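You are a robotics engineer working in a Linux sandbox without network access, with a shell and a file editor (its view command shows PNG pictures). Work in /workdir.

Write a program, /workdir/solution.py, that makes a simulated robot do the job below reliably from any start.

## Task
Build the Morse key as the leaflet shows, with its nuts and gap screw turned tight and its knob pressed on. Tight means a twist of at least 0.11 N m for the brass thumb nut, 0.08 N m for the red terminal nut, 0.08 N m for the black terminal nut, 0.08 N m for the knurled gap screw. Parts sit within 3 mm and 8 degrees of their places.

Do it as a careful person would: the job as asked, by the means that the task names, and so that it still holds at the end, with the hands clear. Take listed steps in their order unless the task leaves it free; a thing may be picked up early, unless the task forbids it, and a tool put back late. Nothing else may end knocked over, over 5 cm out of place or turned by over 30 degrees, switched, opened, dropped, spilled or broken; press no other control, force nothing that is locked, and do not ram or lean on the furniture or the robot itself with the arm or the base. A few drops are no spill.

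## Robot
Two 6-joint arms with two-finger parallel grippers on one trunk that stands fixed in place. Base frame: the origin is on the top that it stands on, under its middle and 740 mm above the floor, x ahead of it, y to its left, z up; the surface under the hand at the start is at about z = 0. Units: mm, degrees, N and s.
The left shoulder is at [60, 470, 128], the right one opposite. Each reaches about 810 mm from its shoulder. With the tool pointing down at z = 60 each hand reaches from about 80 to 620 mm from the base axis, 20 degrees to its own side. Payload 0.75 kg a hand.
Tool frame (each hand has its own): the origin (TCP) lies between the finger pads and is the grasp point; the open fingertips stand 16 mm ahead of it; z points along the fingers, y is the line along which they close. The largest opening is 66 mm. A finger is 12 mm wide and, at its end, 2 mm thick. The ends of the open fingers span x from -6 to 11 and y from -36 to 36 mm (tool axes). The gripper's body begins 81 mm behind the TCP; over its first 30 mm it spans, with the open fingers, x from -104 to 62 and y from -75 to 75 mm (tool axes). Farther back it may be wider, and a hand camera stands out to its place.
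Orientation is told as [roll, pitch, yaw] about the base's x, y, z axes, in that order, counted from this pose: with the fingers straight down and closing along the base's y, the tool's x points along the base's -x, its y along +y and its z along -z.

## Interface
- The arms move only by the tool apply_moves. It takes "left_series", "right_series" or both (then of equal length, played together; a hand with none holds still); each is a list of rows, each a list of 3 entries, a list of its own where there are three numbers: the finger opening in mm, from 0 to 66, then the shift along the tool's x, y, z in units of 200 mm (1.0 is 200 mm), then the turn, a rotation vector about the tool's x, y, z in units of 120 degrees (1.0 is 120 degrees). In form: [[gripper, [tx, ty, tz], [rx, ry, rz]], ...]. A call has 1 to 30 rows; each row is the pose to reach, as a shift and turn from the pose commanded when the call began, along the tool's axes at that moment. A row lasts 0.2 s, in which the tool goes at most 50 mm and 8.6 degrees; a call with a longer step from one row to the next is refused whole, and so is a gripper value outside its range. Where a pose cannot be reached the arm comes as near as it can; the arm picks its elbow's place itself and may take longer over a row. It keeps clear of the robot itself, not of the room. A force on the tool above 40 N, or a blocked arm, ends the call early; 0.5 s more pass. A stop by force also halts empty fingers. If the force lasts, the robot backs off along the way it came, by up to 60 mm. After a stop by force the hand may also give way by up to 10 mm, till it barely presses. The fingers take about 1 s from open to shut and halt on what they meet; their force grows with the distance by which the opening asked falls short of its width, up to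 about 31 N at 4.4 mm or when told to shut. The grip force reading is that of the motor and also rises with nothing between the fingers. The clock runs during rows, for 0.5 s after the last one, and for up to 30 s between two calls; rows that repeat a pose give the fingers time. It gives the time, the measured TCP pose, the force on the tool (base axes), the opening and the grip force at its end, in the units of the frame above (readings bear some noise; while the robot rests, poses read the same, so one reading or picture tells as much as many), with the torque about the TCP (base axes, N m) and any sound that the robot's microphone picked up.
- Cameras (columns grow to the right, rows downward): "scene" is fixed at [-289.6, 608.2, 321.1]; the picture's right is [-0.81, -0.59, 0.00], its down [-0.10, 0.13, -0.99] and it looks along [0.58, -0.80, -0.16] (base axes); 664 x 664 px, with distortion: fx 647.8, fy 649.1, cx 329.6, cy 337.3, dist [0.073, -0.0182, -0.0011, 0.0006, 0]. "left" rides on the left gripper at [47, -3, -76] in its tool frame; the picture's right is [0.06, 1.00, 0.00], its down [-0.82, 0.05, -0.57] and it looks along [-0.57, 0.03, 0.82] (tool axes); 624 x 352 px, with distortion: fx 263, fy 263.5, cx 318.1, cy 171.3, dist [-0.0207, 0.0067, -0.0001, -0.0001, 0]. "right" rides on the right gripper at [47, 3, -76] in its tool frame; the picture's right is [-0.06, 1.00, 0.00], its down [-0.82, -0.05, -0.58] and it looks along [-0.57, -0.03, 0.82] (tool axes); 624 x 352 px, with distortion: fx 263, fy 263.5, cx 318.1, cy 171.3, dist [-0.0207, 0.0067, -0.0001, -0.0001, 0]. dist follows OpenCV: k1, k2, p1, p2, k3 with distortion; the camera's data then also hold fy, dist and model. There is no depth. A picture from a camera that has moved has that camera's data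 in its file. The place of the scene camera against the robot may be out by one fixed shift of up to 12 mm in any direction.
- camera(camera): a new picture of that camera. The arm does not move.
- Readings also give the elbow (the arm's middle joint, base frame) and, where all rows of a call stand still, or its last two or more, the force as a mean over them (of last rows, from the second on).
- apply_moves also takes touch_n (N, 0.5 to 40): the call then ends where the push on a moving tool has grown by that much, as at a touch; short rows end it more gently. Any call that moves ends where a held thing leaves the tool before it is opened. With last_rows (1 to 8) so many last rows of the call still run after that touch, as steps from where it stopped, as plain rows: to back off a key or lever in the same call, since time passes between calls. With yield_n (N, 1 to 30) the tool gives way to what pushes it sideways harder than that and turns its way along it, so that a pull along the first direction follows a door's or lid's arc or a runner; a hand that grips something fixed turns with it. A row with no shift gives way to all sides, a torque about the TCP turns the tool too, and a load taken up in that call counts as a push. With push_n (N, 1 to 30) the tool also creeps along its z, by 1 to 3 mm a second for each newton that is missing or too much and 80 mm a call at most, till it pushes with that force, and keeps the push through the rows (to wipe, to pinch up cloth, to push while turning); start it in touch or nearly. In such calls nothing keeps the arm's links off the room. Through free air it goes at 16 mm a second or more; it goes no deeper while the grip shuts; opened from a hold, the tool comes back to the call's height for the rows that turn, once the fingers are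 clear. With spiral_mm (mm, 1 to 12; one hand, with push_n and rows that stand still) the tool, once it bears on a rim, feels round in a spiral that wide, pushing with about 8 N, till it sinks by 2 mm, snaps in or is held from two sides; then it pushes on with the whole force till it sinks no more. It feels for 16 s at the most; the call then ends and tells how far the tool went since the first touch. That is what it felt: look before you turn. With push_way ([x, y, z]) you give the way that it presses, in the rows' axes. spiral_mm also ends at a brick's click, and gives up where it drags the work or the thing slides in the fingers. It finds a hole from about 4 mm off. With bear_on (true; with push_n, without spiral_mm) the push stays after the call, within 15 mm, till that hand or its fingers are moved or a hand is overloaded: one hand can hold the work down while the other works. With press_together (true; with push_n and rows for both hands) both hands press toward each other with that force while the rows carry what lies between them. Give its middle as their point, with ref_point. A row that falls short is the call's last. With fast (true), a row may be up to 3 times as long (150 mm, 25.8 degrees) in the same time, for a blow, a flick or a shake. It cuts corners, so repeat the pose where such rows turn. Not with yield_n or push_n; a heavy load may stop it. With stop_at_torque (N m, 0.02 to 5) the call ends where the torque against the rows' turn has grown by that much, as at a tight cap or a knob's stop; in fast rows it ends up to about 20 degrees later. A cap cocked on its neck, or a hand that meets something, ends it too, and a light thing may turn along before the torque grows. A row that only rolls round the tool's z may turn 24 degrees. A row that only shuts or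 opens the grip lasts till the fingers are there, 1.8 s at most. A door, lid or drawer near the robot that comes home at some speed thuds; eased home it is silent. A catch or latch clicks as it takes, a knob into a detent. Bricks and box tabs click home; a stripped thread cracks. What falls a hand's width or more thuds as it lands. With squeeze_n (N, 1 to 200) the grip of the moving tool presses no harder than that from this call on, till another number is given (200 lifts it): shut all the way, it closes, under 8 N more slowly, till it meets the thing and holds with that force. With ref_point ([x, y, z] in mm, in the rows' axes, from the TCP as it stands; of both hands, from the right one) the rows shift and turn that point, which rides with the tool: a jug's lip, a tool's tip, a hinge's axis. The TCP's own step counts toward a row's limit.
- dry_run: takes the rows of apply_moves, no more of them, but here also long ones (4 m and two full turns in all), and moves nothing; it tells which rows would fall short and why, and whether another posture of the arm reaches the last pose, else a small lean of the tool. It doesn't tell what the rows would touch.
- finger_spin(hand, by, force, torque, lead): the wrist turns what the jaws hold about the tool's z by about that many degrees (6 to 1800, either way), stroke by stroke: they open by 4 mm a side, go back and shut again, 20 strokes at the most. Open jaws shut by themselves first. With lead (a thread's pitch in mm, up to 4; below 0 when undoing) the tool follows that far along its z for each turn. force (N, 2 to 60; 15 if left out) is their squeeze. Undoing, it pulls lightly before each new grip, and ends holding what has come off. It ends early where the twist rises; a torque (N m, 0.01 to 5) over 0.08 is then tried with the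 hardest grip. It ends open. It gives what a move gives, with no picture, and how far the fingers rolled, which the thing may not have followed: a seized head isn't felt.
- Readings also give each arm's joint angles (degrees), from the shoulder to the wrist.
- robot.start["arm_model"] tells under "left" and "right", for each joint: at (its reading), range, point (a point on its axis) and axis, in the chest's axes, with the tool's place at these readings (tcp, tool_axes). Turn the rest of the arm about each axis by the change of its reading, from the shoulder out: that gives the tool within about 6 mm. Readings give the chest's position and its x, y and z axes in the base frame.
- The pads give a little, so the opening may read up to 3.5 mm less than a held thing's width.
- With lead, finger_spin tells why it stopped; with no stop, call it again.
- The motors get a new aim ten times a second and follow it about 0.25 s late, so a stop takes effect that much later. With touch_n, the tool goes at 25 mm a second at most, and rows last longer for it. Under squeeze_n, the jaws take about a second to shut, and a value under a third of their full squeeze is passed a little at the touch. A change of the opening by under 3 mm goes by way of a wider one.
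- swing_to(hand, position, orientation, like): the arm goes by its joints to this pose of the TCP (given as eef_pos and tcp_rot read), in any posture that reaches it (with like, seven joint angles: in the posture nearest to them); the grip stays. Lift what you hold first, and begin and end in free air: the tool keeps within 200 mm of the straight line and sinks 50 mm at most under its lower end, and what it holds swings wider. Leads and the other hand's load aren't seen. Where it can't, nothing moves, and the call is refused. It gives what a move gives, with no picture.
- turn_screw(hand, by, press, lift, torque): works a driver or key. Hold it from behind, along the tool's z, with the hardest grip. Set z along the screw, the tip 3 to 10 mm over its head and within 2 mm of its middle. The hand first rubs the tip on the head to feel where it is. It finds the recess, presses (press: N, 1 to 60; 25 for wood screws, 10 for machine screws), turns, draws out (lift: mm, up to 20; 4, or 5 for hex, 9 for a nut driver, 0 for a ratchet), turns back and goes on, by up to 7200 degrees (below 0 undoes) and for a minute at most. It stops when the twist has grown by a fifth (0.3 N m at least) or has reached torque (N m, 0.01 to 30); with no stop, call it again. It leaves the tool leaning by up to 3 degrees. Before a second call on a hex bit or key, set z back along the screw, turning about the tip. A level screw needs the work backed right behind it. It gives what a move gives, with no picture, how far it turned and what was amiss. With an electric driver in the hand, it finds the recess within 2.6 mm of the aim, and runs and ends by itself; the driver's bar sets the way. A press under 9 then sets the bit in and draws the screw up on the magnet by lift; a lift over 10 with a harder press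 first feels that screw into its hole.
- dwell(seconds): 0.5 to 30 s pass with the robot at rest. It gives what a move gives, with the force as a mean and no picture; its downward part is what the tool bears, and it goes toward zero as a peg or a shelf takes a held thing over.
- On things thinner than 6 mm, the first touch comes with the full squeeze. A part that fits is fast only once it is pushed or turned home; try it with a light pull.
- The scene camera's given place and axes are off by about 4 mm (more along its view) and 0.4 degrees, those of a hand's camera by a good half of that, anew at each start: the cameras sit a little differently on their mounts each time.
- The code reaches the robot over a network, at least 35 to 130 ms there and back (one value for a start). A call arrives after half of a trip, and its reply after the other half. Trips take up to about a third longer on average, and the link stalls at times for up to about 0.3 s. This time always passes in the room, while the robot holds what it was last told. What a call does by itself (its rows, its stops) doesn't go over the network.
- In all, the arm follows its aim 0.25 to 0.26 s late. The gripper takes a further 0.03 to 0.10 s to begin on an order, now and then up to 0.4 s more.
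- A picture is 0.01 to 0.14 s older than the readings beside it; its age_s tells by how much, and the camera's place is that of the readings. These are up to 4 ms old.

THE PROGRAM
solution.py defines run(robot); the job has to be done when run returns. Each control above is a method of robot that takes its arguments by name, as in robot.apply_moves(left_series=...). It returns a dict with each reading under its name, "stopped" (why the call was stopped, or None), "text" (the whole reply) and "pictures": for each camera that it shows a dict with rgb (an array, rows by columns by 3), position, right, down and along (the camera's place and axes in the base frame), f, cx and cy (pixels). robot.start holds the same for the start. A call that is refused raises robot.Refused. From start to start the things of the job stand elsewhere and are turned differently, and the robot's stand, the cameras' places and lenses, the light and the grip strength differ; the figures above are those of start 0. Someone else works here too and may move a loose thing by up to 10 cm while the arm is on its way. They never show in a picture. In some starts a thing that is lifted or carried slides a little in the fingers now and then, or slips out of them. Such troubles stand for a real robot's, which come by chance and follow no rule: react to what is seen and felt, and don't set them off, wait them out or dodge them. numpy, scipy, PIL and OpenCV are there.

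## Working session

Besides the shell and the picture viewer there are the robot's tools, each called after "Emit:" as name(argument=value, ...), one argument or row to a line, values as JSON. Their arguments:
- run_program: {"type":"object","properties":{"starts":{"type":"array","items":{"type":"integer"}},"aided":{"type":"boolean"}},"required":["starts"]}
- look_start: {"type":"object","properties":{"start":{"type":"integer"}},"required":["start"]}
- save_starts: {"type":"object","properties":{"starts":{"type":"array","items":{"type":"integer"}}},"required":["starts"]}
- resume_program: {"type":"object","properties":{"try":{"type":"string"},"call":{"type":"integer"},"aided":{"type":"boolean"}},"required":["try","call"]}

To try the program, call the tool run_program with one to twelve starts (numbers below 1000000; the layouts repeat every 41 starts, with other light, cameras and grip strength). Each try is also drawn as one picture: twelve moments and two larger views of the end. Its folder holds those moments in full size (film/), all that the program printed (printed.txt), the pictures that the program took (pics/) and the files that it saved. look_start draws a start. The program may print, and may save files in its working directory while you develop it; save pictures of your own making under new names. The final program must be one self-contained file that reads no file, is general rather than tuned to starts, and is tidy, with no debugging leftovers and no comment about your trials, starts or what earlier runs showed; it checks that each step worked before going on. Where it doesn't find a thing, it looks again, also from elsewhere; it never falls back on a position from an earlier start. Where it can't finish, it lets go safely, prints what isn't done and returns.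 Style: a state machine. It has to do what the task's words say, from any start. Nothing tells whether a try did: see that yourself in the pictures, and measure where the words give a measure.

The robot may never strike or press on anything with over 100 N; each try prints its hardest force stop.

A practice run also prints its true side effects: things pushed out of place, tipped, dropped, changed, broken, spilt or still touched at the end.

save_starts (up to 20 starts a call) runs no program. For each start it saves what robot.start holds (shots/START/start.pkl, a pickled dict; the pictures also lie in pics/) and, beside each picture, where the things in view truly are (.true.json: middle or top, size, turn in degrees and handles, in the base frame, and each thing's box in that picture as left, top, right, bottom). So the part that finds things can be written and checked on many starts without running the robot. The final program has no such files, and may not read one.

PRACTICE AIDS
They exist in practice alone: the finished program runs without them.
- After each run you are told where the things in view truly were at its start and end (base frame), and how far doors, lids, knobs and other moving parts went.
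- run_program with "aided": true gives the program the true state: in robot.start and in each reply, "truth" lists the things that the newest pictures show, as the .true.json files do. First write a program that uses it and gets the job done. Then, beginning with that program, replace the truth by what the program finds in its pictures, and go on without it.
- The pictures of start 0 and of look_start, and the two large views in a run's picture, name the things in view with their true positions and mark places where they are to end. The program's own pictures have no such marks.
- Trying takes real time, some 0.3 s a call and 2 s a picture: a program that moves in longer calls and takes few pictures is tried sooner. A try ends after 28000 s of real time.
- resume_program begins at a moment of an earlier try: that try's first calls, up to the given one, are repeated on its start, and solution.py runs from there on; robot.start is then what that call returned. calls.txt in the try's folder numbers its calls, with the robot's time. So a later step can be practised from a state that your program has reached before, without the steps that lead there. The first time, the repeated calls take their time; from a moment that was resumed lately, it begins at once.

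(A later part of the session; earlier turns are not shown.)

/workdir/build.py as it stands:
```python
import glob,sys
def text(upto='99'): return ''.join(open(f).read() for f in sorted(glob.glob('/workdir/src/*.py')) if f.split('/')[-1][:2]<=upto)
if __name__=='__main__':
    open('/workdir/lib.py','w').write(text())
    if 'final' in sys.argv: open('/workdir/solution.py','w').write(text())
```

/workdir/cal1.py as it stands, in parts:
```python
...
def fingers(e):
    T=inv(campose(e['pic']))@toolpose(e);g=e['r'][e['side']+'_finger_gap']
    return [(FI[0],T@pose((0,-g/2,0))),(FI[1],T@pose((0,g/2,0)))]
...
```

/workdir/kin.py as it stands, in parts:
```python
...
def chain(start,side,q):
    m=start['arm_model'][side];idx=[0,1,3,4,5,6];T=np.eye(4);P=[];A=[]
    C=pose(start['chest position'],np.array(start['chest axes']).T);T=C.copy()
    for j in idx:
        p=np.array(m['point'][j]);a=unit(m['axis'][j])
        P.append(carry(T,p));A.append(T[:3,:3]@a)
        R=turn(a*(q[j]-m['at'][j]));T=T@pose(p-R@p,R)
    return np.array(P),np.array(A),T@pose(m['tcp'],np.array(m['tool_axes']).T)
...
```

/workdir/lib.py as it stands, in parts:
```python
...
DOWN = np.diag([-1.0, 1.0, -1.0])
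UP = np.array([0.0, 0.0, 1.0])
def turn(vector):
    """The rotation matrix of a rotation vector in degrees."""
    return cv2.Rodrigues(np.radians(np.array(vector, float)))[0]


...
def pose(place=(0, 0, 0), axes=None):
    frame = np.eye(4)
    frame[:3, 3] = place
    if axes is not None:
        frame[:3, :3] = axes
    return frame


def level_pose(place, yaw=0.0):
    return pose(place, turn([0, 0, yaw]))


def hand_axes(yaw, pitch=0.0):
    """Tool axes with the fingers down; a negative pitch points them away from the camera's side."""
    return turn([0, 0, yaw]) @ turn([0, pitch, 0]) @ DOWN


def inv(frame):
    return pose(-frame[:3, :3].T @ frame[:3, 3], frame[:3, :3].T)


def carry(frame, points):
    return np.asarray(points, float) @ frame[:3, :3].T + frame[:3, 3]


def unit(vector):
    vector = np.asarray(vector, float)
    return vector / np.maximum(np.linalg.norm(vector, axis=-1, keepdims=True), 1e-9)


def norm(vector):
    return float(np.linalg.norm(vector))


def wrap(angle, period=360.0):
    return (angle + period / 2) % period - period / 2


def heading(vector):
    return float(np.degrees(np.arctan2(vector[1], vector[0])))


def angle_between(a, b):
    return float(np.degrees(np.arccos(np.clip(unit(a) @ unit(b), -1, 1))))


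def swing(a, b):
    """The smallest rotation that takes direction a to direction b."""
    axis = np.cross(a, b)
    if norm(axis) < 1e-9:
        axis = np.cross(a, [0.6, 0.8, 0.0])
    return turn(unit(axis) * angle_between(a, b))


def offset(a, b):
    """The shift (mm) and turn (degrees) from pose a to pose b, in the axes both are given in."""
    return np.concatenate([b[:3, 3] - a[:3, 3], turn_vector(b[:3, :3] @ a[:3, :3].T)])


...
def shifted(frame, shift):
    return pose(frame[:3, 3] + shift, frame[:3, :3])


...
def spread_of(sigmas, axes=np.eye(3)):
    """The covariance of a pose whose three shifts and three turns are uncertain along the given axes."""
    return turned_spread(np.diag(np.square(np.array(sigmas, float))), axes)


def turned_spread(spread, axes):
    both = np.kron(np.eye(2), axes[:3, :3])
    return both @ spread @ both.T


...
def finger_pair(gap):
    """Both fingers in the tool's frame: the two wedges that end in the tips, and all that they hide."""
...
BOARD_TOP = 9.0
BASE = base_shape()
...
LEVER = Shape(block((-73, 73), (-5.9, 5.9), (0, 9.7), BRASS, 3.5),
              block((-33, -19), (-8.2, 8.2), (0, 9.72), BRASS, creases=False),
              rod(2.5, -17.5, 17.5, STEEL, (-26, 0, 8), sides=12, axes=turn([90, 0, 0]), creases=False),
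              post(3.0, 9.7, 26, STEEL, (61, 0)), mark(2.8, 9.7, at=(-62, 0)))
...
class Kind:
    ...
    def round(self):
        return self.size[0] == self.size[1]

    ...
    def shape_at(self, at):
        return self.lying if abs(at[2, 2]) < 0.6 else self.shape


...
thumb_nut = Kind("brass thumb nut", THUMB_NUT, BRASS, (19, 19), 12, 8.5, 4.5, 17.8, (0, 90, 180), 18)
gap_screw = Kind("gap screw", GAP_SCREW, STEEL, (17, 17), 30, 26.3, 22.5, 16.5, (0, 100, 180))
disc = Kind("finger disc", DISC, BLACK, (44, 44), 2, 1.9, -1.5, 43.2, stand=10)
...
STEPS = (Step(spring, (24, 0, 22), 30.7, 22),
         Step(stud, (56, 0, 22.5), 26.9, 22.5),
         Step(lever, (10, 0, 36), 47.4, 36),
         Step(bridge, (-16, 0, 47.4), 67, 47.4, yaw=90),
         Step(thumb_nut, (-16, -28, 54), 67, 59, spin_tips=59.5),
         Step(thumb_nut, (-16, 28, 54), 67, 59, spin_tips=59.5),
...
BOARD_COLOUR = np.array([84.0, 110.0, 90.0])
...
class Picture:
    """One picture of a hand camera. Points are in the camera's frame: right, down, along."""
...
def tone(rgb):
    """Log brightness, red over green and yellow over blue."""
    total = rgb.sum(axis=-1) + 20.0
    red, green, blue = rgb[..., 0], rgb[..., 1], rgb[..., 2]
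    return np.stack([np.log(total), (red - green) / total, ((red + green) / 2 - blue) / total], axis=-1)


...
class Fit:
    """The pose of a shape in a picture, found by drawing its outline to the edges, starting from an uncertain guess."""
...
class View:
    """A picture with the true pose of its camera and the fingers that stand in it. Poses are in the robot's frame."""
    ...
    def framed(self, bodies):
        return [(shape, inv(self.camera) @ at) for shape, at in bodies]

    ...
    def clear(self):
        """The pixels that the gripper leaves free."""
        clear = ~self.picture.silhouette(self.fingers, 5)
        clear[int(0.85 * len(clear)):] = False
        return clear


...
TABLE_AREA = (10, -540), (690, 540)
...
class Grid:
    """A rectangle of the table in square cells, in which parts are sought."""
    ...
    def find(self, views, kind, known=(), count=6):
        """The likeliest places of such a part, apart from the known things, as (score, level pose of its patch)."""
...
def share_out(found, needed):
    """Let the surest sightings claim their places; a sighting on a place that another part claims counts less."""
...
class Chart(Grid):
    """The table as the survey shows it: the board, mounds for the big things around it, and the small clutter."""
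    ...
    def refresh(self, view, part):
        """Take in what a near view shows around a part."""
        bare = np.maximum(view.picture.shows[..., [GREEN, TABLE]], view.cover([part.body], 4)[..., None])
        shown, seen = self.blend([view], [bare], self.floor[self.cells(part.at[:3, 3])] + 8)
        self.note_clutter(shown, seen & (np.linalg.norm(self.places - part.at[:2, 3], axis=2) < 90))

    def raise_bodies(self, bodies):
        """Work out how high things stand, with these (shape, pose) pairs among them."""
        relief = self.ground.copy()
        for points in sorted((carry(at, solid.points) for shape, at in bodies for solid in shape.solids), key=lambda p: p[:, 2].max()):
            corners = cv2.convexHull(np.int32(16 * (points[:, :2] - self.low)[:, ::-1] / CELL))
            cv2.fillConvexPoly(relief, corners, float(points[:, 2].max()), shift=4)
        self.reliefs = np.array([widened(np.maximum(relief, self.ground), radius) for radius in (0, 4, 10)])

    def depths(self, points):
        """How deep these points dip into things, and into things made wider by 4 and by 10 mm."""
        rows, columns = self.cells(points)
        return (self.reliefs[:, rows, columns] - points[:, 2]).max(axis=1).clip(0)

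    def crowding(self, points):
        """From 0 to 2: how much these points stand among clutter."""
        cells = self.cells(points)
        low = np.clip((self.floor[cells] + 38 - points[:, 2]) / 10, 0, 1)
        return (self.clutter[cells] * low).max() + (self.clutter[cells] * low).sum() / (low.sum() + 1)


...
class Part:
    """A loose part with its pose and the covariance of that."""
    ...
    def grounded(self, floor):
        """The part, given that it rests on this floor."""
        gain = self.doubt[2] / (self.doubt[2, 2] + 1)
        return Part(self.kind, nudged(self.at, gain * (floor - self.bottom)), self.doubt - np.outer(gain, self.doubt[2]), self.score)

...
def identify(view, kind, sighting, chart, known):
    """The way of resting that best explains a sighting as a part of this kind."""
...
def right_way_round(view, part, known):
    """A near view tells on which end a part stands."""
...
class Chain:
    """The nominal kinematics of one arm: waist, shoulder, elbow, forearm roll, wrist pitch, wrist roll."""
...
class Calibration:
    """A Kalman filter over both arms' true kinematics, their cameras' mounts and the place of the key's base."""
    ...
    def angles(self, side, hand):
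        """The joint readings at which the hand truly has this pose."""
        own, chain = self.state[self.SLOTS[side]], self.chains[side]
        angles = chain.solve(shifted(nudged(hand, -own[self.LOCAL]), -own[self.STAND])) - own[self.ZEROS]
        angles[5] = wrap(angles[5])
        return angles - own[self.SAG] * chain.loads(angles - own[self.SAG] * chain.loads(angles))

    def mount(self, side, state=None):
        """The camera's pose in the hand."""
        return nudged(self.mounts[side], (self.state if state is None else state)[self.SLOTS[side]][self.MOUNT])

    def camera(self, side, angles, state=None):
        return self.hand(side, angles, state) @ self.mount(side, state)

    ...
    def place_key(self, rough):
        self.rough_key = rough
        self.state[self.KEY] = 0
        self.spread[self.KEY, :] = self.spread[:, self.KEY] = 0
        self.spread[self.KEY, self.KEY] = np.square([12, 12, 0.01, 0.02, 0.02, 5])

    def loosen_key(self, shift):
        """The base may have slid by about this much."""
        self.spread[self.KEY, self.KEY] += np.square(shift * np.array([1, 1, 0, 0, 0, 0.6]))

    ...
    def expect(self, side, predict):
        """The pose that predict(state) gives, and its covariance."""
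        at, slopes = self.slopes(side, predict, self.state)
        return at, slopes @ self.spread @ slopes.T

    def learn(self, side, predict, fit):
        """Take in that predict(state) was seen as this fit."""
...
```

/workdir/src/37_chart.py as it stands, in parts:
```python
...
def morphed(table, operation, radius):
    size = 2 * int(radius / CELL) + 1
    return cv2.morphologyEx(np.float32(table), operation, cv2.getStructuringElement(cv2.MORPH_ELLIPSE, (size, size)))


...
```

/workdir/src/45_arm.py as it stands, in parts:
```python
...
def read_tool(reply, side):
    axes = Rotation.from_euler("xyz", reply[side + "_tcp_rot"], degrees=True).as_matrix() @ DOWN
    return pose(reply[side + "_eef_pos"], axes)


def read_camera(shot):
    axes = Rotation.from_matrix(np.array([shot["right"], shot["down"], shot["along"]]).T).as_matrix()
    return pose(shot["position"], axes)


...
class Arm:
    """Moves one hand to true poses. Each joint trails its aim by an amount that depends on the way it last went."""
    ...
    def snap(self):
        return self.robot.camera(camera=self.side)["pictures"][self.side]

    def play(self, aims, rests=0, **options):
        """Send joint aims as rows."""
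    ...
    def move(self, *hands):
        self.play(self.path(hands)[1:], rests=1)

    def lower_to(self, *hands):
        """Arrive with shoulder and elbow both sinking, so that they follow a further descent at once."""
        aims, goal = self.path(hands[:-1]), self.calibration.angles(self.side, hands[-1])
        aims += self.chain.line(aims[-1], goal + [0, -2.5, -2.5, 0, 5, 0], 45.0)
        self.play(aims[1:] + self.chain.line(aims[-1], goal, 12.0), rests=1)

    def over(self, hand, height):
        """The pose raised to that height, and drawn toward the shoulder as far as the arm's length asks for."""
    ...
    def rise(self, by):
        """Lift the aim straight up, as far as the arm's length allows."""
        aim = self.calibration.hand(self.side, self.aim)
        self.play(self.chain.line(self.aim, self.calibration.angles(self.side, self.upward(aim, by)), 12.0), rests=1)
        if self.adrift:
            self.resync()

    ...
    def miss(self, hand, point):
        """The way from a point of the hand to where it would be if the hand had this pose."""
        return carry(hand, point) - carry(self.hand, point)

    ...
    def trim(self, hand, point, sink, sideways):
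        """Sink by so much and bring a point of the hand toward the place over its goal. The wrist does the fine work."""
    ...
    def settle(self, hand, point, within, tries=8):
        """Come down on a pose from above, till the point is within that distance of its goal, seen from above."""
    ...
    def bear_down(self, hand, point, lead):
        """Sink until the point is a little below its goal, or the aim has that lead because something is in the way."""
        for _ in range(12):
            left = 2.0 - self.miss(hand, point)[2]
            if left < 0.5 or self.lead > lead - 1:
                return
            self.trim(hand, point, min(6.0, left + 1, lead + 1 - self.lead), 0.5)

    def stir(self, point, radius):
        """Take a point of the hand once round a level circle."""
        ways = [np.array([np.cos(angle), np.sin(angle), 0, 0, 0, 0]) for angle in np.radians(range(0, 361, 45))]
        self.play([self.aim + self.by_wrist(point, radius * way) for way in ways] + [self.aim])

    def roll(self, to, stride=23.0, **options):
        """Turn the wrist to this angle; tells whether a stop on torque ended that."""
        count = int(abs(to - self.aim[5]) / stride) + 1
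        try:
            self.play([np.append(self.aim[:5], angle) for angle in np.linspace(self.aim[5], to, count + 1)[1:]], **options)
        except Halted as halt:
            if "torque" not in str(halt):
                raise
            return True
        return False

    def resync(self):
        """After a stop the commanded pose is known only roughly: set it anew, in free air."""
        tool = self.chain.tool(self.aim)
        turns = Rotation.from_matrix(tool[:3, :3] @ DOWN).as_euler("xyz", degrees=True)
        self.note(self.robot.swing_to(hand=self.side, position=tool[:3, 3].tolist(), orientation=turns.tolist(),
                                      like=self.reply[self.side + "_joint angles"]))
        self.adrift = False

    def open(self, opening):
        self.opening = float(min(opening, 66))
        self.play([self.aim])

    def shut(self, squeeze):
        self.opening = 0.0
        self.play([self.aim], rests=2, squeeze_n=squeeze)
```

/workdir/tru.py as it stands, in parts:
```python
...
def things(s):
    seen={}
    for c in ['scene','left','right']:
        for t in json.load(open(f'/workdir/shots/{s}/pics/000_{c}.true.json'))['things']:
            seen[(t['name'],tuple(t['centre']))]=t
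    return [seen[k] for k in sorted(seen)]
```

```bash
cd /workdir && sed -i 's/(0, 100, 180))/(0, 90, 180))/' src/27_kinds.py && cat > src/00_head.py <<'E'
"""Build the Morse key of the leaflet with two soft arms and their hand cameras."""

from dataclasses import dataclass
from enum import Enum, auto
from functools import cached_property, lru_cache

import cv2
import numpy as np
from scipy.spatial import ConvexHull
from scipy.spatial.transform import Rotation
E
python3 - <<'E'
p='/workdir/src/45_arm.py';s=open(p).read()
s=s.replace('''        count = int(abs(to - self.aim[5]) / stride) + 1
        try:
            self.play([np.append(self.aim[:5], angle) for angle in np.linspace(self.aim[5], to, count + 1)[1:]], **options)
        except Halted as halt:
            if "torque" not in str(halt):
                raise
            return True
''','''        posture, count = self.aim[:5], int(abs(to - self.aim[5]) / stride) + 1
        try:
            self.play([np.append(posture, angle) for angle in np.linspace(self.aim[5], to, count + 1)[1:]], **options)
        except Halted as halt:
            if "torque" not in str(halt):
                raise
            self.play([np.append(posture, self.aim[5])])
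            return True
''')
open(p,'w').write(s)
E
cat > src/50_plan.py <<'E'


# ------------------------------------------------------------------ planning

TIP = np.array([0.0, 0.0, 15.6])
PAD = np.array([3.0, 0.0, 12.0])


@lru_cache(maxsize=None)
def hand_points(gap):
    """Points on the fingers and on the gripper's body in the tool's frame, and the clearance that each should keep."""
    levels = np.array([15.6, 11, 6, 0, -8, -16, -26, -42, -60])
    sections = [np.interp(levels, [-60, -26, 15.6], widths) for widths in ([-27, -16.4, -2], [27, 17.9, 9], [6, 3.9, 0], [22, 15, 2])]
    points = [(x, side * (y + gap / 2), z) for z, back, front, inner, outer in zip(levels, *sections)
              for x in np.linspace(back, front, 4) for y in (inner, outer) for side in (-1, 1)]
    points += [(x, y, -81) for x in (-30, 0, 30, 60) for y in range(-75, 76, 25)]
    points += [(x, y, z) for x, z in ((66, -64), (40, -64), (-60, -100), (-85, -100), (-104, -100)) for y in (-25, 0, 25)]
    points += [(50 * np.cos(a), 50 * np.sin(a), z) for a in np.radians(range(0, 360, 45)) for z in (-160, -220)]
    points = np.array(points, float)
    return points, np.outer(0.5 + 0.1 * (TIP[2] - points[:, 2]), UP)


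def outline_of(hand, gap):
    """The points of a hand at this pose, each lowered by its clearance."""
    points, clearance = hand_points(round(gap))
    return carry(hand, points) - clearance


def lean_of(hand):
    return angle_between(hand[:3, 2], -UP)


def grip_on(kind, spin, pitch):
    """The pose of the hand in the frame of a part that it holds; the fingers close across the part's axis."""
    axes = hand_axes(spin, pitch)
    return pose(UP * (kind.tips + TIP[2] - PAD[2] if abs(pitch) < 45 else kind.middle) - axes @ PAD, axes)


def release_gap(kind):
    return kind.width + 10


class Planner:
    """Chooses arms and poses by their cost: lean, stretch, and nearness to other things."""

    def __init__(self, arms, chart):
        self.arms, self.chart = arms, chart
        self.chance, self.whim = np.random.default_rng(0), 0.0

    def strain(self, arm, hand, gap, crowded=False):
        """The cost of a pose of the hand. After failures some whim is added, so that other ways get their turn."""
        lean = lean_of(hand)
        room = arm.chain.room(arm.calibration.angles(arm.side, hand)) if lean < 58 else -99
        if room < -2:
            return np.inf
        points = outline_of(hand, gap)
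        return ((lean / 30) ** 2 + (max(0, 16 - room) / 8) ** 2 + self.chart.depths(points).clip(0, 25) @ [0.8, 0.15, 0.03]
                + (2.5 * self.chart.crowding(points) if crowded else 0) + self.whim * self.chance.random())

    def vantage(self, arm, spot):
        """A pose from which the hand's camera has a good view of a spot."""
        radial = heading(spot - arm.chain.shoulder)
        options = []
        for aside in (0, -35, 35, -70, 70):
            for pitch in range(0, -41, -8):
                back = (20 + 95 * np.tan(np.radians(-pitch))) * turn([0, 0, radial + aside])[:, 0]
                hand = pose(spot + 110 * UP - back, hand_axes(radial + aside, pitch))
                options.append((self.strain(arm, hand, 66) + (aside / 50) ** 2, hand))
        return min(options, key=lambda option: option[0])[1]

    def seating(self, arm, kind, seat, key, grip):
        """The cost and the turn of the seat with which the arm best puts in a part that it holds by this grip."""
        options = []
        for spin in range(0, 360, kind.period):
            hand = seat @ level_pose((0, 0, 0), spin) @ grip
            facing = (key[:2, 3] - seat[:2, 3]) @ hand[:2, 0] / 100
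            options.append((self.strain(arm, hand, release_gap(kind)) + 0.5 * facing, spin))
        cost, spin = min(options)
        return cost + (lean_of(grip) / (8 if kind is knob else 22)) ** 2, spin

    @staticmethod
    def restings(kind, grip):
        """Ways to let go of a part on a level floor at the origin, as (cost, its pose); laying it down costs more."""
        tilts = [(0.7 * share ** 2, share * kind.steady) for share in (0, 0.5, 1)]
        tilts += [(7 + (more / 15) ** 2, tilt + more) for tilt in kind.tilts[1:2] for more in (0, 12, 22)]
        for cost, tilt in tilts:
            for side in (-1, 1):
                at = pose(axes=turn(side * tilt * unit(grip[:3, 1] * [1, 1, 0])))
                at[2, 3] = -carry(at, kind.shape.points)[:, 2].min()
                if lean_of(at @ grip) < 56:
                    yield cost + (2.5 if kind.steady else 9), at

    def resting_cost(self, kind, grip):
        return min((cost + (lean_of(at @ grip) / 30) ** 2 + max(0, -outline_of(at @ grip, release_gap(kind))[:, 2].min())
                    for cost, at in self.restings(kind, grip)), default=np.inf)

    def picking(self, part, seat, key):
        """The arm, the grip and the opening that bring a part toward its seat at the least cost."""
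        kind, spins = part.kind, range(0, 360, min(part.kind.period, 180))
        least = min(self.seating(arm, kind, seat, key, grip_on(kind, 0, pitch))[0] for arm in self.arms for pitch in (0, -12))
        best = (np.inf, None, None, None)
        for pitch in sorted(range(-180, 180, 6), key=lambda pitch: abs(abs(pitch) - part.tilt)):
            grips = [grip for grip in (grip_on(kind, spin, pitch) for spin in spins) if lean_of(part.at @ grip) < 46]
            for arm in self.arms if grips else ():
                later = min(least, 20) + self.resting_cost(kind, grips[0])
                direct = self.seating(arm, kind, seat, key, grips[0])[0] if kind.round else 0
                for grip in grips:
                    onward = min(later, direct if kind.round else self.seating(arm, kind, seat, key, grip)[0])
                    for margin, penalty in ((17, 0), (10, 0.6)):
                        if onward + penalty + (lean_of(part.at @ grip) / 30) ** 2 < best[0]:
                            cost = onward + penalty + self.strain(arm, part.at @ grip, kind.width + margin, crowded=True)
                            best = min(best, (cost, arm, grip, kind.width + margin), key=lambda plan: plan[0])
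        self.direct_limit = min(least, 20)
        return best[1:]

    def worth_seating(self, arm, kind, seat, key, grip):
        """Whether a held part is better put in at once than set down and taken anew."""
        return self.seating(arm, kind, seat, key, grip)[0] < self.direct_limit + self.resting_cost(kind, grip) + 1

    def free_spots(self, count=6):
        """Level, bare places that both arms reach, as (cost, place)."""
        chart = self.chart
        cost = 6 * morphed(np.maximum(chart.clutter, chart.reliefs[0] > chart.floor), cv2.MORPH_DILATE, 34)
        cost += 6 * (np.abs(chart.inside) < 26) + 0.5 * (chart.inside < 0) + ((170 - np.linalg.norm(chart.places, axis=2)).clip(0) / 25) ** 2
        for arm in self.arms:
            cost += ((np.linalg.norm(chart.places - arm.chain.shoulder[:2], axis=2) - 520).clip(0) / 35) ** 2
        for _ in range(count):
            cell = np.unravel_index(cost.argmin(), cost.shape)
            yield float(cost[cell]), np.append(chart.places[cell], chart.floor[cell])
            cost[np.linalg.norm(chart.places - chart.places[cell], axis=2) < 35] = np.inf

    def setting_down(self, arm, kind, grip):
        """The pose at which a held part is best let go."""
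        restings = list(self.restings(kind, grip)) or [(0, inv(grip) @ pose(axes=DOWN))]
        options = [(far + cost, level_pose(spot, yaw) @ at) for far, spot in self.free_spots() for cost, at in restings for yaw in range(0, 360, 30)]
        return min(options, key=lambda option: option[0] + self.strain(arm, option[1] @ grip, kind.width + 17, crowded=True))[1]
E
cat > src/60_rig.py <<'E'


# ------------------------------------------------------------------ the robot and what it knows

SWEEP = ((200, 20), (250, 10), (300, 2), (350, -7), (400, -16))
TRAVEL_HEIGHT = 140.0


def board_pixels(rgb):
    colours = rgb[::3, ::3].reshape(-1, 3).astype(float)
    light, red, yellow = tone(colours).T
    return colours[(light > 5.0) & (red < -0.05) & (red > -0.17) & (np.abs(yellow - 0.04) < 0.06)]


class Rig:
    """Both arms with their cameras, and the key as far as it is built."""

    def __init__(self, robot):
        start, sides = robot.start, ("left", "right")
        mounts = {side: inv(read_tool(start, side)) @ read_camera(start["pictures"][side]) for side in sides}
        self.calibration = Calibration({side: Chain(start, side) for side in sides}, mounts)
        self.arms = [Arm(robot, side, self.calibration) for side in sides]
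        self.arm = self.arms[0]
        self.parked = set()
        self.chart = None
        self.built = {}
        self.key_quality = 0.0

    @property
    def key(self):
        return self.calibration.key()

    def known(self, without=None):
        """The key's base and the parts on it as (shape, pose) pairs."""
        return [(BASE, self.key)] + [(step.kind.shape, self.key @ at) for step, at in self.built.items() if step.kind is not without]

    # moving

    def travel(self, hand, gap=None):
        """Take the working hand to a pose by way of a height at which it clears everything."""
        arm = self.arm
        ends = []
        for end in (arm.hand, hand):
            dip = self.chart.depths(outline_of(end, 66))[2] if self.chart else 0
            ends.append(arm.over(end, max(TRAVEL_HEIGHT, end[2, 3] + min(dip, 100))))
        if gap is not None:
            arm.opening = float(min(gap, 66))
        arm.lower_to(*ends, hand)

    def park(self, arm):
        if arm not in self.parked:
            place = arm.chain.shoulder * [1, 0.75, 1] + [280, 0, 140]
            arm.move(arm.over(arm.hand, 200), pose(place, hand_axes(0)))
            self.parked.add(arm)

    def use(self, arm):
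        """Make this the working arm, with the other out of its way."""
        for other in self.arms:
            if other is not arm:
                self.arm = other
                self.park(other)
        self.arm = arm
        self.parked.discard(arm)
        return arm

    def use_nearest(self, place):
        return self.use(min(self.arms, key=lambda arm: norm((place - arm.chain.shoulder)[:2]) - 40 * (arm is self.arm)))

    # looking

    def view(self, arm, picture, angles, gap):
        tool = inv(self.calibration.mount(arm.side))
        return View(picture, self.calibration.camera(arm.side, angles), [(shape, tool) for shape in finger_pair(gap)])

    def sweep(self, aside, yaw):
        """Pictures of the whole table, with all that view() needs to place them."""
        self.parked.clear()
        arms, shots = sorted(self.arms, key=lambda arm: abs(arm.hand[1, 3])), []
        stations = {arm: [pose((x, aside * np.sign(arm.chain.shoulder[1]), 230), hand_axes(yaw, pitch)) for x, pitch in SWEEP] for arm in arms}
        for arm in arms:
            arm.opening = 66.0 if arm.opening else 0.0
            arm.move(arm.over(arm.hand, 200), stations[arm][0])
        for arm in arms:
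            own = []
            for station in stations[arm]:
                arm.move(station)
                own.append((arm.snap(), arm.angles, arm.gap))
            green = np.vstack([board_pixels(shot["rgb"]) for shot, _, _ in own])
            if len(green) > 200:
                arm.balance = BOARD_COLOUR / np.median(green, axis=0)
            shots += [(arm, Picture(shot, arm.balance), angles, gap) for shot, angles, gap in own]
        return shots

    def picture(self):
        return Picture(self.arm.snap(), self.arm.balance)

    def learn_fingers(self, picture):
        """The fingers in a picture tell how the camera sits on the hand."""
        def predict(state):
            return inv(self.calibration.mount(self.arm.side, state))

        tool, spread = self.calibration.expect(self.arm.side, predict)
        wedges, roots = finger_pair(self.arm.gap)
        fit = Fit(picture, wedges, tool, spread, [(roots, tool)], lambda points: points[:, 2] > -22)
        if fit.quality > 0.4:
            self.calibration.learn(self.arm.side, predict, fit)

    def key_in_camera(self, state):
        return inv(self.calibration.camera(self.arm.side, self.arm.angles, state)) @ self.calibration.key(state)

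    def fit_key(self, picture, carried=(), slid=0.0):
        view = self.view(self.arm, picture, self.arm.angles, self.arm.gap)
        at, spread = self.calibration.expect(self.arm.side, self.key_in_camera)
        spread = spread + spread_of(slid * np.array([1, 1, 0, 0, 0, 0.6]), at[:3, :3])
        return Fit(picture, BASE, at, spread, view.fingers + view.framed(self.known()[1:] + list(carried)))

    def learn_key(self, picture, carried=()):
        """The base in a picture tells where it stands and where the hand truly is."""
        fit = self.fit_key(picture, carried)
        for slid in (4.0, 12.0) if fit.length > 500 else ():
            if fit.quality < 0.4:
                moved = self.fit_key(picture, carried, slid)
                if moved.quality > max(0.4, 1.4 * fit.quality):
                    fit = moved
                    self.calibration.loosen_key(slid)
        self.key_quality = fit.quality if fit.length > 200 else None
        if fit.length > 200 and fit.quality > 0.33:
            self.calibration.learn(self.arm.side, self.key_in_camera, fit)

    def look(self, carried=()):
        picture = self.picture()
        self.learn_key(picture, carried)
        return self.view(self.arm, picture, self.arm.angles, self.arm.gap)

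    def calibrate(self, arm, rough):
        """Look at the base with three turns of the wrist; tells whether it was seen. A rough pose may be end for end."""
        middle = (self.key if rough is None else rough)[:3, 3]
        self.use(arm)
        qualities = []
        for aside, height, gap in ((-55, 180, 66), (25, 150, 30), (-115, 130, 30)):
            yaw = heading(middle - arm.chain.shoulder) - aside * np.sign(arm.chain.shoulder[1])
            arm.opening = float(gap) if arm.opening else 0.0
            arm.move(arm.over(pose(middle + height * UP - 15 * turn([0, 0, yaw])[:, 0], hand_axes(yaw)), 0))
            picture = self.picture()
            self.learn_fingers(picture)
            if rough is not None:
                self.calibration.place_key(max((rough, rough @ level_pose((0, 0, 0), 180)), key=lambda key: self.try_key(picture, key)))
                rough = None
            self.learn_key(picture)
            qualities.append(self.key_quality or 0)
        return np.median(qualities) > 0.33

    def try_key(self, picture, key):
        self.calibration.place_key(key)
        return self.fit_key(picture).score

    def seat(self, step):
        """The pose in which a part ends. The lever has play, so its hole and its pin are taken as last seen."""
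        place = np.array(step.seat, float)
        for other, at in self.built.items():
            if step.on_lever and other.kind is lever:
                place[:2] = carry(at, place - other.seat)[:2]
        return self.key @ level_pose(place, step.yaw)

    def follow_lever(self, view, carried=()):
        for step in self.built:
            if step.kind is lever:
                fit = view.fit(LEVER, self.seat(step), spread_of([0.4, 0.8, 0.4, 0.7, 0.7, 1.5], self.key), self.known(lever) + list(carried))
                if fit.quality > 0.25 and fit.length > 200:
                    self.built[step] = inv(self.key) @ fit.place
E
cat > src/70_machine.py <<'E'


# ------------------------------------------------------------------ the state machine

class State(Enum):
    SURVEY = auto()      # sweep the table with both cameras
    CALIBRATE = auto()   # measure the base, and the arms against it
    CHART = auto()       # find the board, the obstacles and the parts in the survey
    SEEK = auto()        # look closely at the likeliest place of the next part
    GRASP = auto()       # take it
    SET_DOWN = auto()    # put it on a free spot: to stand it up, or for the other arm
    INSERT = auto()      # lower it into its place
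    PRESS = auto()       # push the knob home
    CHECK = auto()       # see that it is there
    TIGHTEN = auto()     # screw it down
    NEXT = auto()        # go on to the leaflet's next part
    RECOVER = auto()     # get clear after a move that ended early
    FINISH = auto()      # let go, take the hands away and report
    DONE = auto()


class Builder:
    """Each state is a method of the same name that returns the next state."""

    MOST_STATES = 60
    MOST_SURVEYS = 5
    SQUEEZE = 15
    SNUG, TIGHT = 0.08, 0.15

    def __init__(self, robot):
        self.refused = robot.Refused
        self.rig = Rig(robot)
        self.todo = list(STEPS)
        self.shots, self.rough_key, self.calibrated = [], None, set()
        self.sightings, self.planner = {}, None
        self.begin_step()

    def begin_step(self):
        self.states = self.surveys = self.setbacks = 0
        self.rejected = []
        self.part = self.held = None
        self.placed = self.fastened = False

    @property
    def step(self):
        return self.todo[0]

    def run(self, state=State.SURVEY):
        while state is not State.DONE:
            state = self.advance(state)

    def advance(self, state):
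        self.states += 1
        if self.states > self.MOST_STATES or self.surveys > self.MOST_SURVEYS:
            state = State.FINISH
        try:
            return getattr(self, state.name.lower())()
        except (Halted, self.refused) as trouble:
            self.set_back(f"a move ended early ({trouble})")
            return State.RECOVER

    def set_back(self, reason):
        print(f"{self.step.kind.name}: {reason}")
        self.setbacks += 1
        if self.planner:
            self.planner.whim = min(0.7 * self.setbacks, 4.0)

    def resume(self):
        """The state that goes on from where the part now is."""
        if self.planner is None:
            return State.SURVEY
        if self.placed:
            return State.CHECK
        if self.held is None:
            return State.SEEK
        direct = self.planner.worth_seating(self.rig.arm, self.step.kind, self.rig.seat(self.step), self.rig.key, inv(self.held.at))
        return State.INSERT if direct else State.SET_DOWN

    # finding

    def views(self):
        return [self.rig.view(*shot) for shot in self.shots]

    def survey(self):
        rig = self.rig
        self.shots = rig.sweep(*((190, 0), (190, 0), (240, 0), (160, 0))[self.surveys % 4])
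        self.surveys += 1
        found = Grid(*TABLE_AREA).find(self.views(), plate, count=1)
        if not found:
            return State.SURVEY
        self.rough_key = shifted(found[0][1], UP * (BOARD_TOP - found[0][1][2, 3]))
        if len(self.calibrated) < 2:
            return State.CALIBRATE
        moved = offset(rig.key, self.rough_key)
        return State.CALIBRATE if norm(moved[:2]) > 15 or abs(wrap(moved[5], 180)) > 10 else State.CHART

    def calibrate(self):
        rough = self.rough_key
        for arm in sorted(self.rig.arms, key=lambda arm: norm(rough[:3, 3] - arm.chain.shoulder)) if self.held is None else [self.rig.arm]:
            if not self.rig.calibrate(arm, rough):
                self.set_back("the base isn't where it seemed to be")
                return State.SURVEY
            self.calibrated.add(arm)
            rough = None
        return State.CHART

    def chart(self):
        rig, views = self.rig, self.views()
        rig.chart = Chart(views)
        rig.chart.raise_bodies(rig.known() + [(TRUNK, np.eye(4))])
        self.planner = Planner(rig.arms, rig.chart)
        kinds = [step.kind for step in self.todo]
        found = {kind: rig.chart.find(views, kind, rig.known()) for kind in dict.fromkeys(kinds)}
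        self.sightings = share_out(found, {kind: kinds.count(kind) for kind in found})
        return self.resume()

    def seek(self):
        rig, kind = self.rig, self.step.kind
        sightings = self.sightings[kind]
        while sightings and (sightings[0][0] < 0.2 or any(norm(sightings[0][1][:2, 3] - place) < 12 for place in self.rejected)):
            sightings.pop(0)
        if not sightings:
            self.rejected.clear()
            return State.SURVEY
        spot = sightings.pop(0)[1][:3, 3]
        arm = rig.use_nearest(spot)
        rig.travel(self.planner.vantage(arm, spot), 66)
        view = rig.look()
        self.part = self.recognise(view, spot)
        if self.part is None:
            self.set_back("not at the place where it was seen")
            self.rejected.append(spot[:2])
            return State.SEEK if self.surveys else State.SURVEY
        sightings.insert(0, (1.0, level_pose(carry(self.part.at, [0, 0, kind.middle]))))
        rig.chart.refresh(view, self.part)
        return State.GRASP

    def recognise(self, view, spot):
        """The wanted part near a spot, if the view shows it and no other missing part explains the sight better."""
        kind, known, chart = self.step.kind, self.rig.known(), self.rig.chart
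        rivals = {step.kind for step in self.todo if step.kind.stuff == kind.stuff and step.kind.round and kind.round} - {kind}
        for _, sighting in Grid(spot - 60 - kind.size[0] / 2, spot + 60 + kind.size[0] / 2).find([view], kind, known, 3):
            if norm((sighting[:3, 3] - spot)[:2]) < 40:
                part = identify(view, kind, sighting, chart, known)
                if part.score > 2 and all(identify(view, rival, sighting, chart, known).score < part.score for rival in rivals):
                    return part
        return None

    # taking and setting down

    def grasp(self):
        rig, kind = self.rig, self.step.kind
        arm, grip, opening = self.planner.picking(self.part, rig.seat(self.step), rig.key)
        if arm is None:
            self.set_back("no arm can take it there")
            self.rejected.append(self.part.at[:2, 3])
            return State.SEEK
        rig.use(arm)
        hand = self.part.at @ grip
        back = UP - 0.5 * hand[:3, 2] * [1, 1, 0]
        rig.travel(arm.over(shifted(hand, 45 * back), 0), opening)
        if not self.follow_part(rig.look()):
            return self.lose_part("it is gone")
        arm.lower_to(shifted(self.part.at @ grip, 20 * UP))
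        view = rig.look()
        if not self.follow_part(view):
            return self.lose_part("it is gone")
        part, self.part = self.part, right_way_round(view, self.part, rig.known())
        if self.part is not part:
            arm.rise(50)
            return State.GRASP
        for floor in (0, BOARD_TOP) if self.part.doubt[2, 2] > 0.5 and not kind.stand else ():
            if abs(self.part.bottom - floor) < 3.5:
                self.part = self.part.grounded(floor)
        arm.settle(shifted(self.part.at @ grip, 3 * UP), PAD, 1.0, 4)
        arm.settle(self.part.at @ grip, PAD, 0.8, 4)
        arm.shut(self.SQUEEZE)
        if abs(arm.gap - kind.width) > 3.0:
            arm.open(opening)
            return self.lose_part("the fingers didn't close on it")
        self.held = clamped(self.part, arm.hand)
        self.held = self.seen_in_hand(rig.look(self.carried()))
        arm.rise(60)
        self.sightings[kind].pop(0)
        return self.resume() if self.holding() else State.RECOVER

    def follow_part(self, view):
        seen = self.part.seen(view, self.rig.known())
        if seen.score > -4:
            self.part = seen
        return self.part is seen

    def lose_part(self, reason):
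        self.set_back(reason)
        self.rig.arm.rise(60)
        return State.SEEK

    def holding(self):
        return self.held is not None and abs(self.rig.arm.gap - self.held.kind.width) < 4.0

    def carried(self):
        at = self.rig.arm.hand @ self.held.at
        return [(self.held.kind.shape_at(at), at)]

    def seen_in_hand(self, view):
        """The held part in the hand's frame as this view shows it; it may have slid in the fingers."""
        hand = self.rig.arm.hand
        firm, slid = (Part(self.held.kind, hand @ self.held.at, turned_spread(self.held.doubt + more, hand)).seen(view, self.rig.known())
                      for more in (0, spread_of([2.5, 0, 2.5, 0, 6, 0])))
        part = slid if slid.score > max(firm.score, 0) + 4 else firm
        return Part(part.kind, inv(hand) @ part.at, self.held.doubt, part.score) if part.score > 0 else self.held

    def let_go(self, opening):
        self.held = None
        self.rig.arm.open(opening)
        self.rig.arm.rise(65)

    def set_down(self):
        rig, arm, kind = self.rig, self.rig.arm, self.step.kind
        at = self.planner.setting_down(arm, kind, inv(self.held.at))
        hand = at @ inv(self.held.at)
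        rig.travel(shifted(hand, 20 * UP))
        if not self.holding():
            return State.RECOVER
        arm.bear_down(hand, self.held.at[:3, 3], arm.lead + 4)
        self.let_go(kind.width + 17)
        self.sightings[kind].insert(0, (1.0, level_pose(carry(at, [0, 0, kind.middle]))))
        return State.SEEK

    # putting in

    def goal(self, spin, height):
        """The hand's pose that has the held part over its seat, with its underside at this height over the base's foot."""
        seat = self.rig.seat(self.step) @ level_pose((0, 0, height - self.step.seat[2]), spin)
        return seat @ inv(self.held.at)

    def height(self):
        return carry(inv(self.rig.key) @ self.rig.arm.hand, self.held.at[:3, 3])[2]

    def take_aim(self):
        view = self.rig.look(self.carried())
        if self.step.on_lever:
            self.rig.follow_lever(view, self.carried())
        self.held = self.seen_in_hand(view)

    def insert(self):
        rig, arm, step = self.rig, self.rig.arm, self.step
        spin = self.planner.seating(arm, step.kind, rig.seat(step), rig.key, inv(self.held.at))[1]
        rig.travel(self.goal(spin, step.entry + 20))
        if not self.holding():
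            return State.RECOVER
        self.take_aim()
        if rig.key_quality is not None and rig.key_quality < 0.2:
            self.set_back("the base isn't where it was")
            return State.SURVEY
        arm.settle(self.goal(spin, step.entry + 8), self.held.at[:3, 3], 1.0, 4)
        self.take_aim()
        point = self.held.at[:3, 3]
        arm.settle(self.goal(spin, step.entry + 3), point, 0.5, 7)
        lead, wanted = arm.lead + 5, step.slides_to + min(3.0, 0.4 * (step.entry - step.slides_to))
        arm.heard.clear()
        arm.bear_down(self.goal(spin, step.slides_to), point, lead)
        for radius in (1.2, 2.0, 3.0):
            if self.height() > wanted:
                arm.stir(point, radius)
                arm.bear_down(self.goal(spin, step.slides_to), point, lead + radius)
        rig.calibration.loosen_key(1.0)
        if self.height() > (step.entry + step.slides_to) / 2 + 1:
            self.set_back("it didn't go in")
            arm.rise(60)
            return State.SET_DOWN if self.setbacks % 3 == 0 else State.INSERT
        self.spin = spin
        if step.kind is knob:
            return State.PRESS
        self.placed = True
        self.let_go(release_gap(step.kind))
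        return State.CHECK

    def press(self):
        arm, step = self.rig.arm, self.step
        arm.shut(200)
        lead = arm.lead + 20
        while not any("snap" in sound for sound in arm.heard) and arm.lead < lead and self.height() > step.seat[2] - 4:
            arm.trim(self.goal(self.spin, step.seat[2]), self.held.at[:3, 3], 2.0, 0.6)
        self.placed, self.fastened = True, any("snap" in sound for sound in arm.heard)
        self.let_go(release_gap(step.kind))
        return State.CHECK

    def check(self):
        rig, step = self.rig, self.step
        view = rig.look()
        height = step.seat[2] if self.fastened else step.slides_to
        expected = shifted(rig.seat(step), UP * (height - step.seat[2]))
        self.part = Part(step.kind, expected, spread_of([1.5, 1.5, 2, 3, 3, 0.1 if step.kind.round else 2])).seen(view, rig.known())
        if step.spin_tips and not self.fastened:
            return State.TIGHTEN
        if step.kind is knob and not self.fastened:
            self.set_back("it didn't snap on")
            self.part, self.placed = Part(knob, expected, spread_of([1, 1, 1, 0.5, 0.5, 0.1])), False
            self.sightings[knob].insert(0, (1.0, expected))
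            return State.GRASP
        rig.built[step] = inv(rig.key) @ rig.seat(step)
        rig.follow_lever(view)
        return State.NEXT

    # screwing down

    def astride(self, yaw, tips):
        """The upright hand on the seat's axis, with its fingertips at this height over the base's foot."""
        return pose(self.rig.seat(self.step)[:3, 3] + UP * (tips - self.step.seat[2]) + TIP, hand_axes(yaw))

    def tighten(self):
        rig, step = self.rig, self.step
        place = rig.seat(step)[:3, 3]
        arm = rig.use_nearest(place)
        opening = release_gap(step.kind)
        rig.travel(arm.over(self.astride(heading(rig.key[:3, 3] - place), step.spin_tips + 40), 0), opening)
        view = rig.look()
        if step.on_lever:
            rig.follow_lever(view)
        snug = False
        for _ in range(14):
            arm.roll(-30 if snug else -150)
            yaw = heading(-arm.hand[:3, 0])
            too_high = -arm.miss(self.astride(yaw, step.spin_tips), TIP)[2]
            if too_high < -3:
                arm.rise(45)
            if not -3 <= too_high < 12:
                arm.lower_to(self.astride(yaw, step.spin_tips + 14))
                arm.settle(self.astride(yaw, step.spin_tips + 3), TIP, 1.0, 4)
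            arm.settle(self.astride(yaw, step.spin_tips), TIP, 0.6, 5)
            arm.shut(200)
            if abs(arm.gap - step.kind.width) > 4:
                self.set_back("it isn't between the fingers")
                break
            self.fastened = snug and arm.roll(30, 3.0, stop_at_torque=self.TIGHT)
            if self.fastened:
                break
            snug = arm.roll(150, stop_at_torque=self.SNUG)
            arm.open(opening)
        rig.calibration.loosen_key(1.5)
        self.let_go(opening)
        return State.CHECK

    # going on and giving up

    def next(self):
        print(f"{self.todo.pop(0).kind.name}: done")
        self.rig.chart.raise_bodies(self.rig.known() + [(TRUNK, np.eye(4))])
        self.planner.whim = 0.0
        self.begin_step()
        return State.SEEK if self.todo else State.FINISH

    def recover(self):
        arm = self.rig.arm
        if self.held is not None:
            arm.shut(self.SQUEEZE)
            if not self.holding():
                self.set_back("it has left the fingers")
                self.held = None
                self.sightings[self.step.kind] = []
        if self.held is None and arm.opening == 0:
            arm.open(release_gap(self.step.kind))
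        arm.rise(60)
        for other in self.rig.arms:
            if other.adrift:
                other.resync()
        return self.resume()

    def finish(self):
        try:
            if self.holding():
                self.set_down()
            elif self.rig.arm.opening == 0:
                self.let_go(45)
            for arm in sorted(self.rig.arms, key=lambda arm: arm is not self.rig.arm):
                self.rig.park(arm)
        except (Halted, self.refused) as trouble:
            print(f"The hands couldn't be taken away: {trouble}")
        print("Not done: " + ", ".join(step.kind.name for step in self.todo) if self.todo else "The Morse key is built.")
        return State.DONE


def run(robot):
    Builder(robot).run()
E
cat >> src/38_rest.py <<'E'


def clamped(part, hand):
    """A part in the frame of the hand that has shut on it: the fingers centre it and line it up with their pads."""
    at = inv(hand) @ part.at
    middle = carry(at, [0, 0, part.kind.middle]) * [1, 0, 1]
    along = 2 if part.kind.round else 0
    axes = swing(at[:3, along], at[:3, along] * [1, 0, 1]) @ at[:3, :3]
    doubt = turned_spread(part.doubt, inv(hand)) * np.outer(*[[1, 0, 1, 0, 0, 0]] * 2)
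    return Part(part.kind, pose(middle - part.kind.middle * axes[:, 2], axes), doubt + spread_of([0.3, 0.2, 0.3, 0.5, 1.5, 0.3]))
E
export OMP_NUM_THREADS=1 OPENBLAS_NUM_THREADS=1; python3 build.py; python3 -c "import lib"; wc -l lib.py
```

```text
1867 lib.py
```

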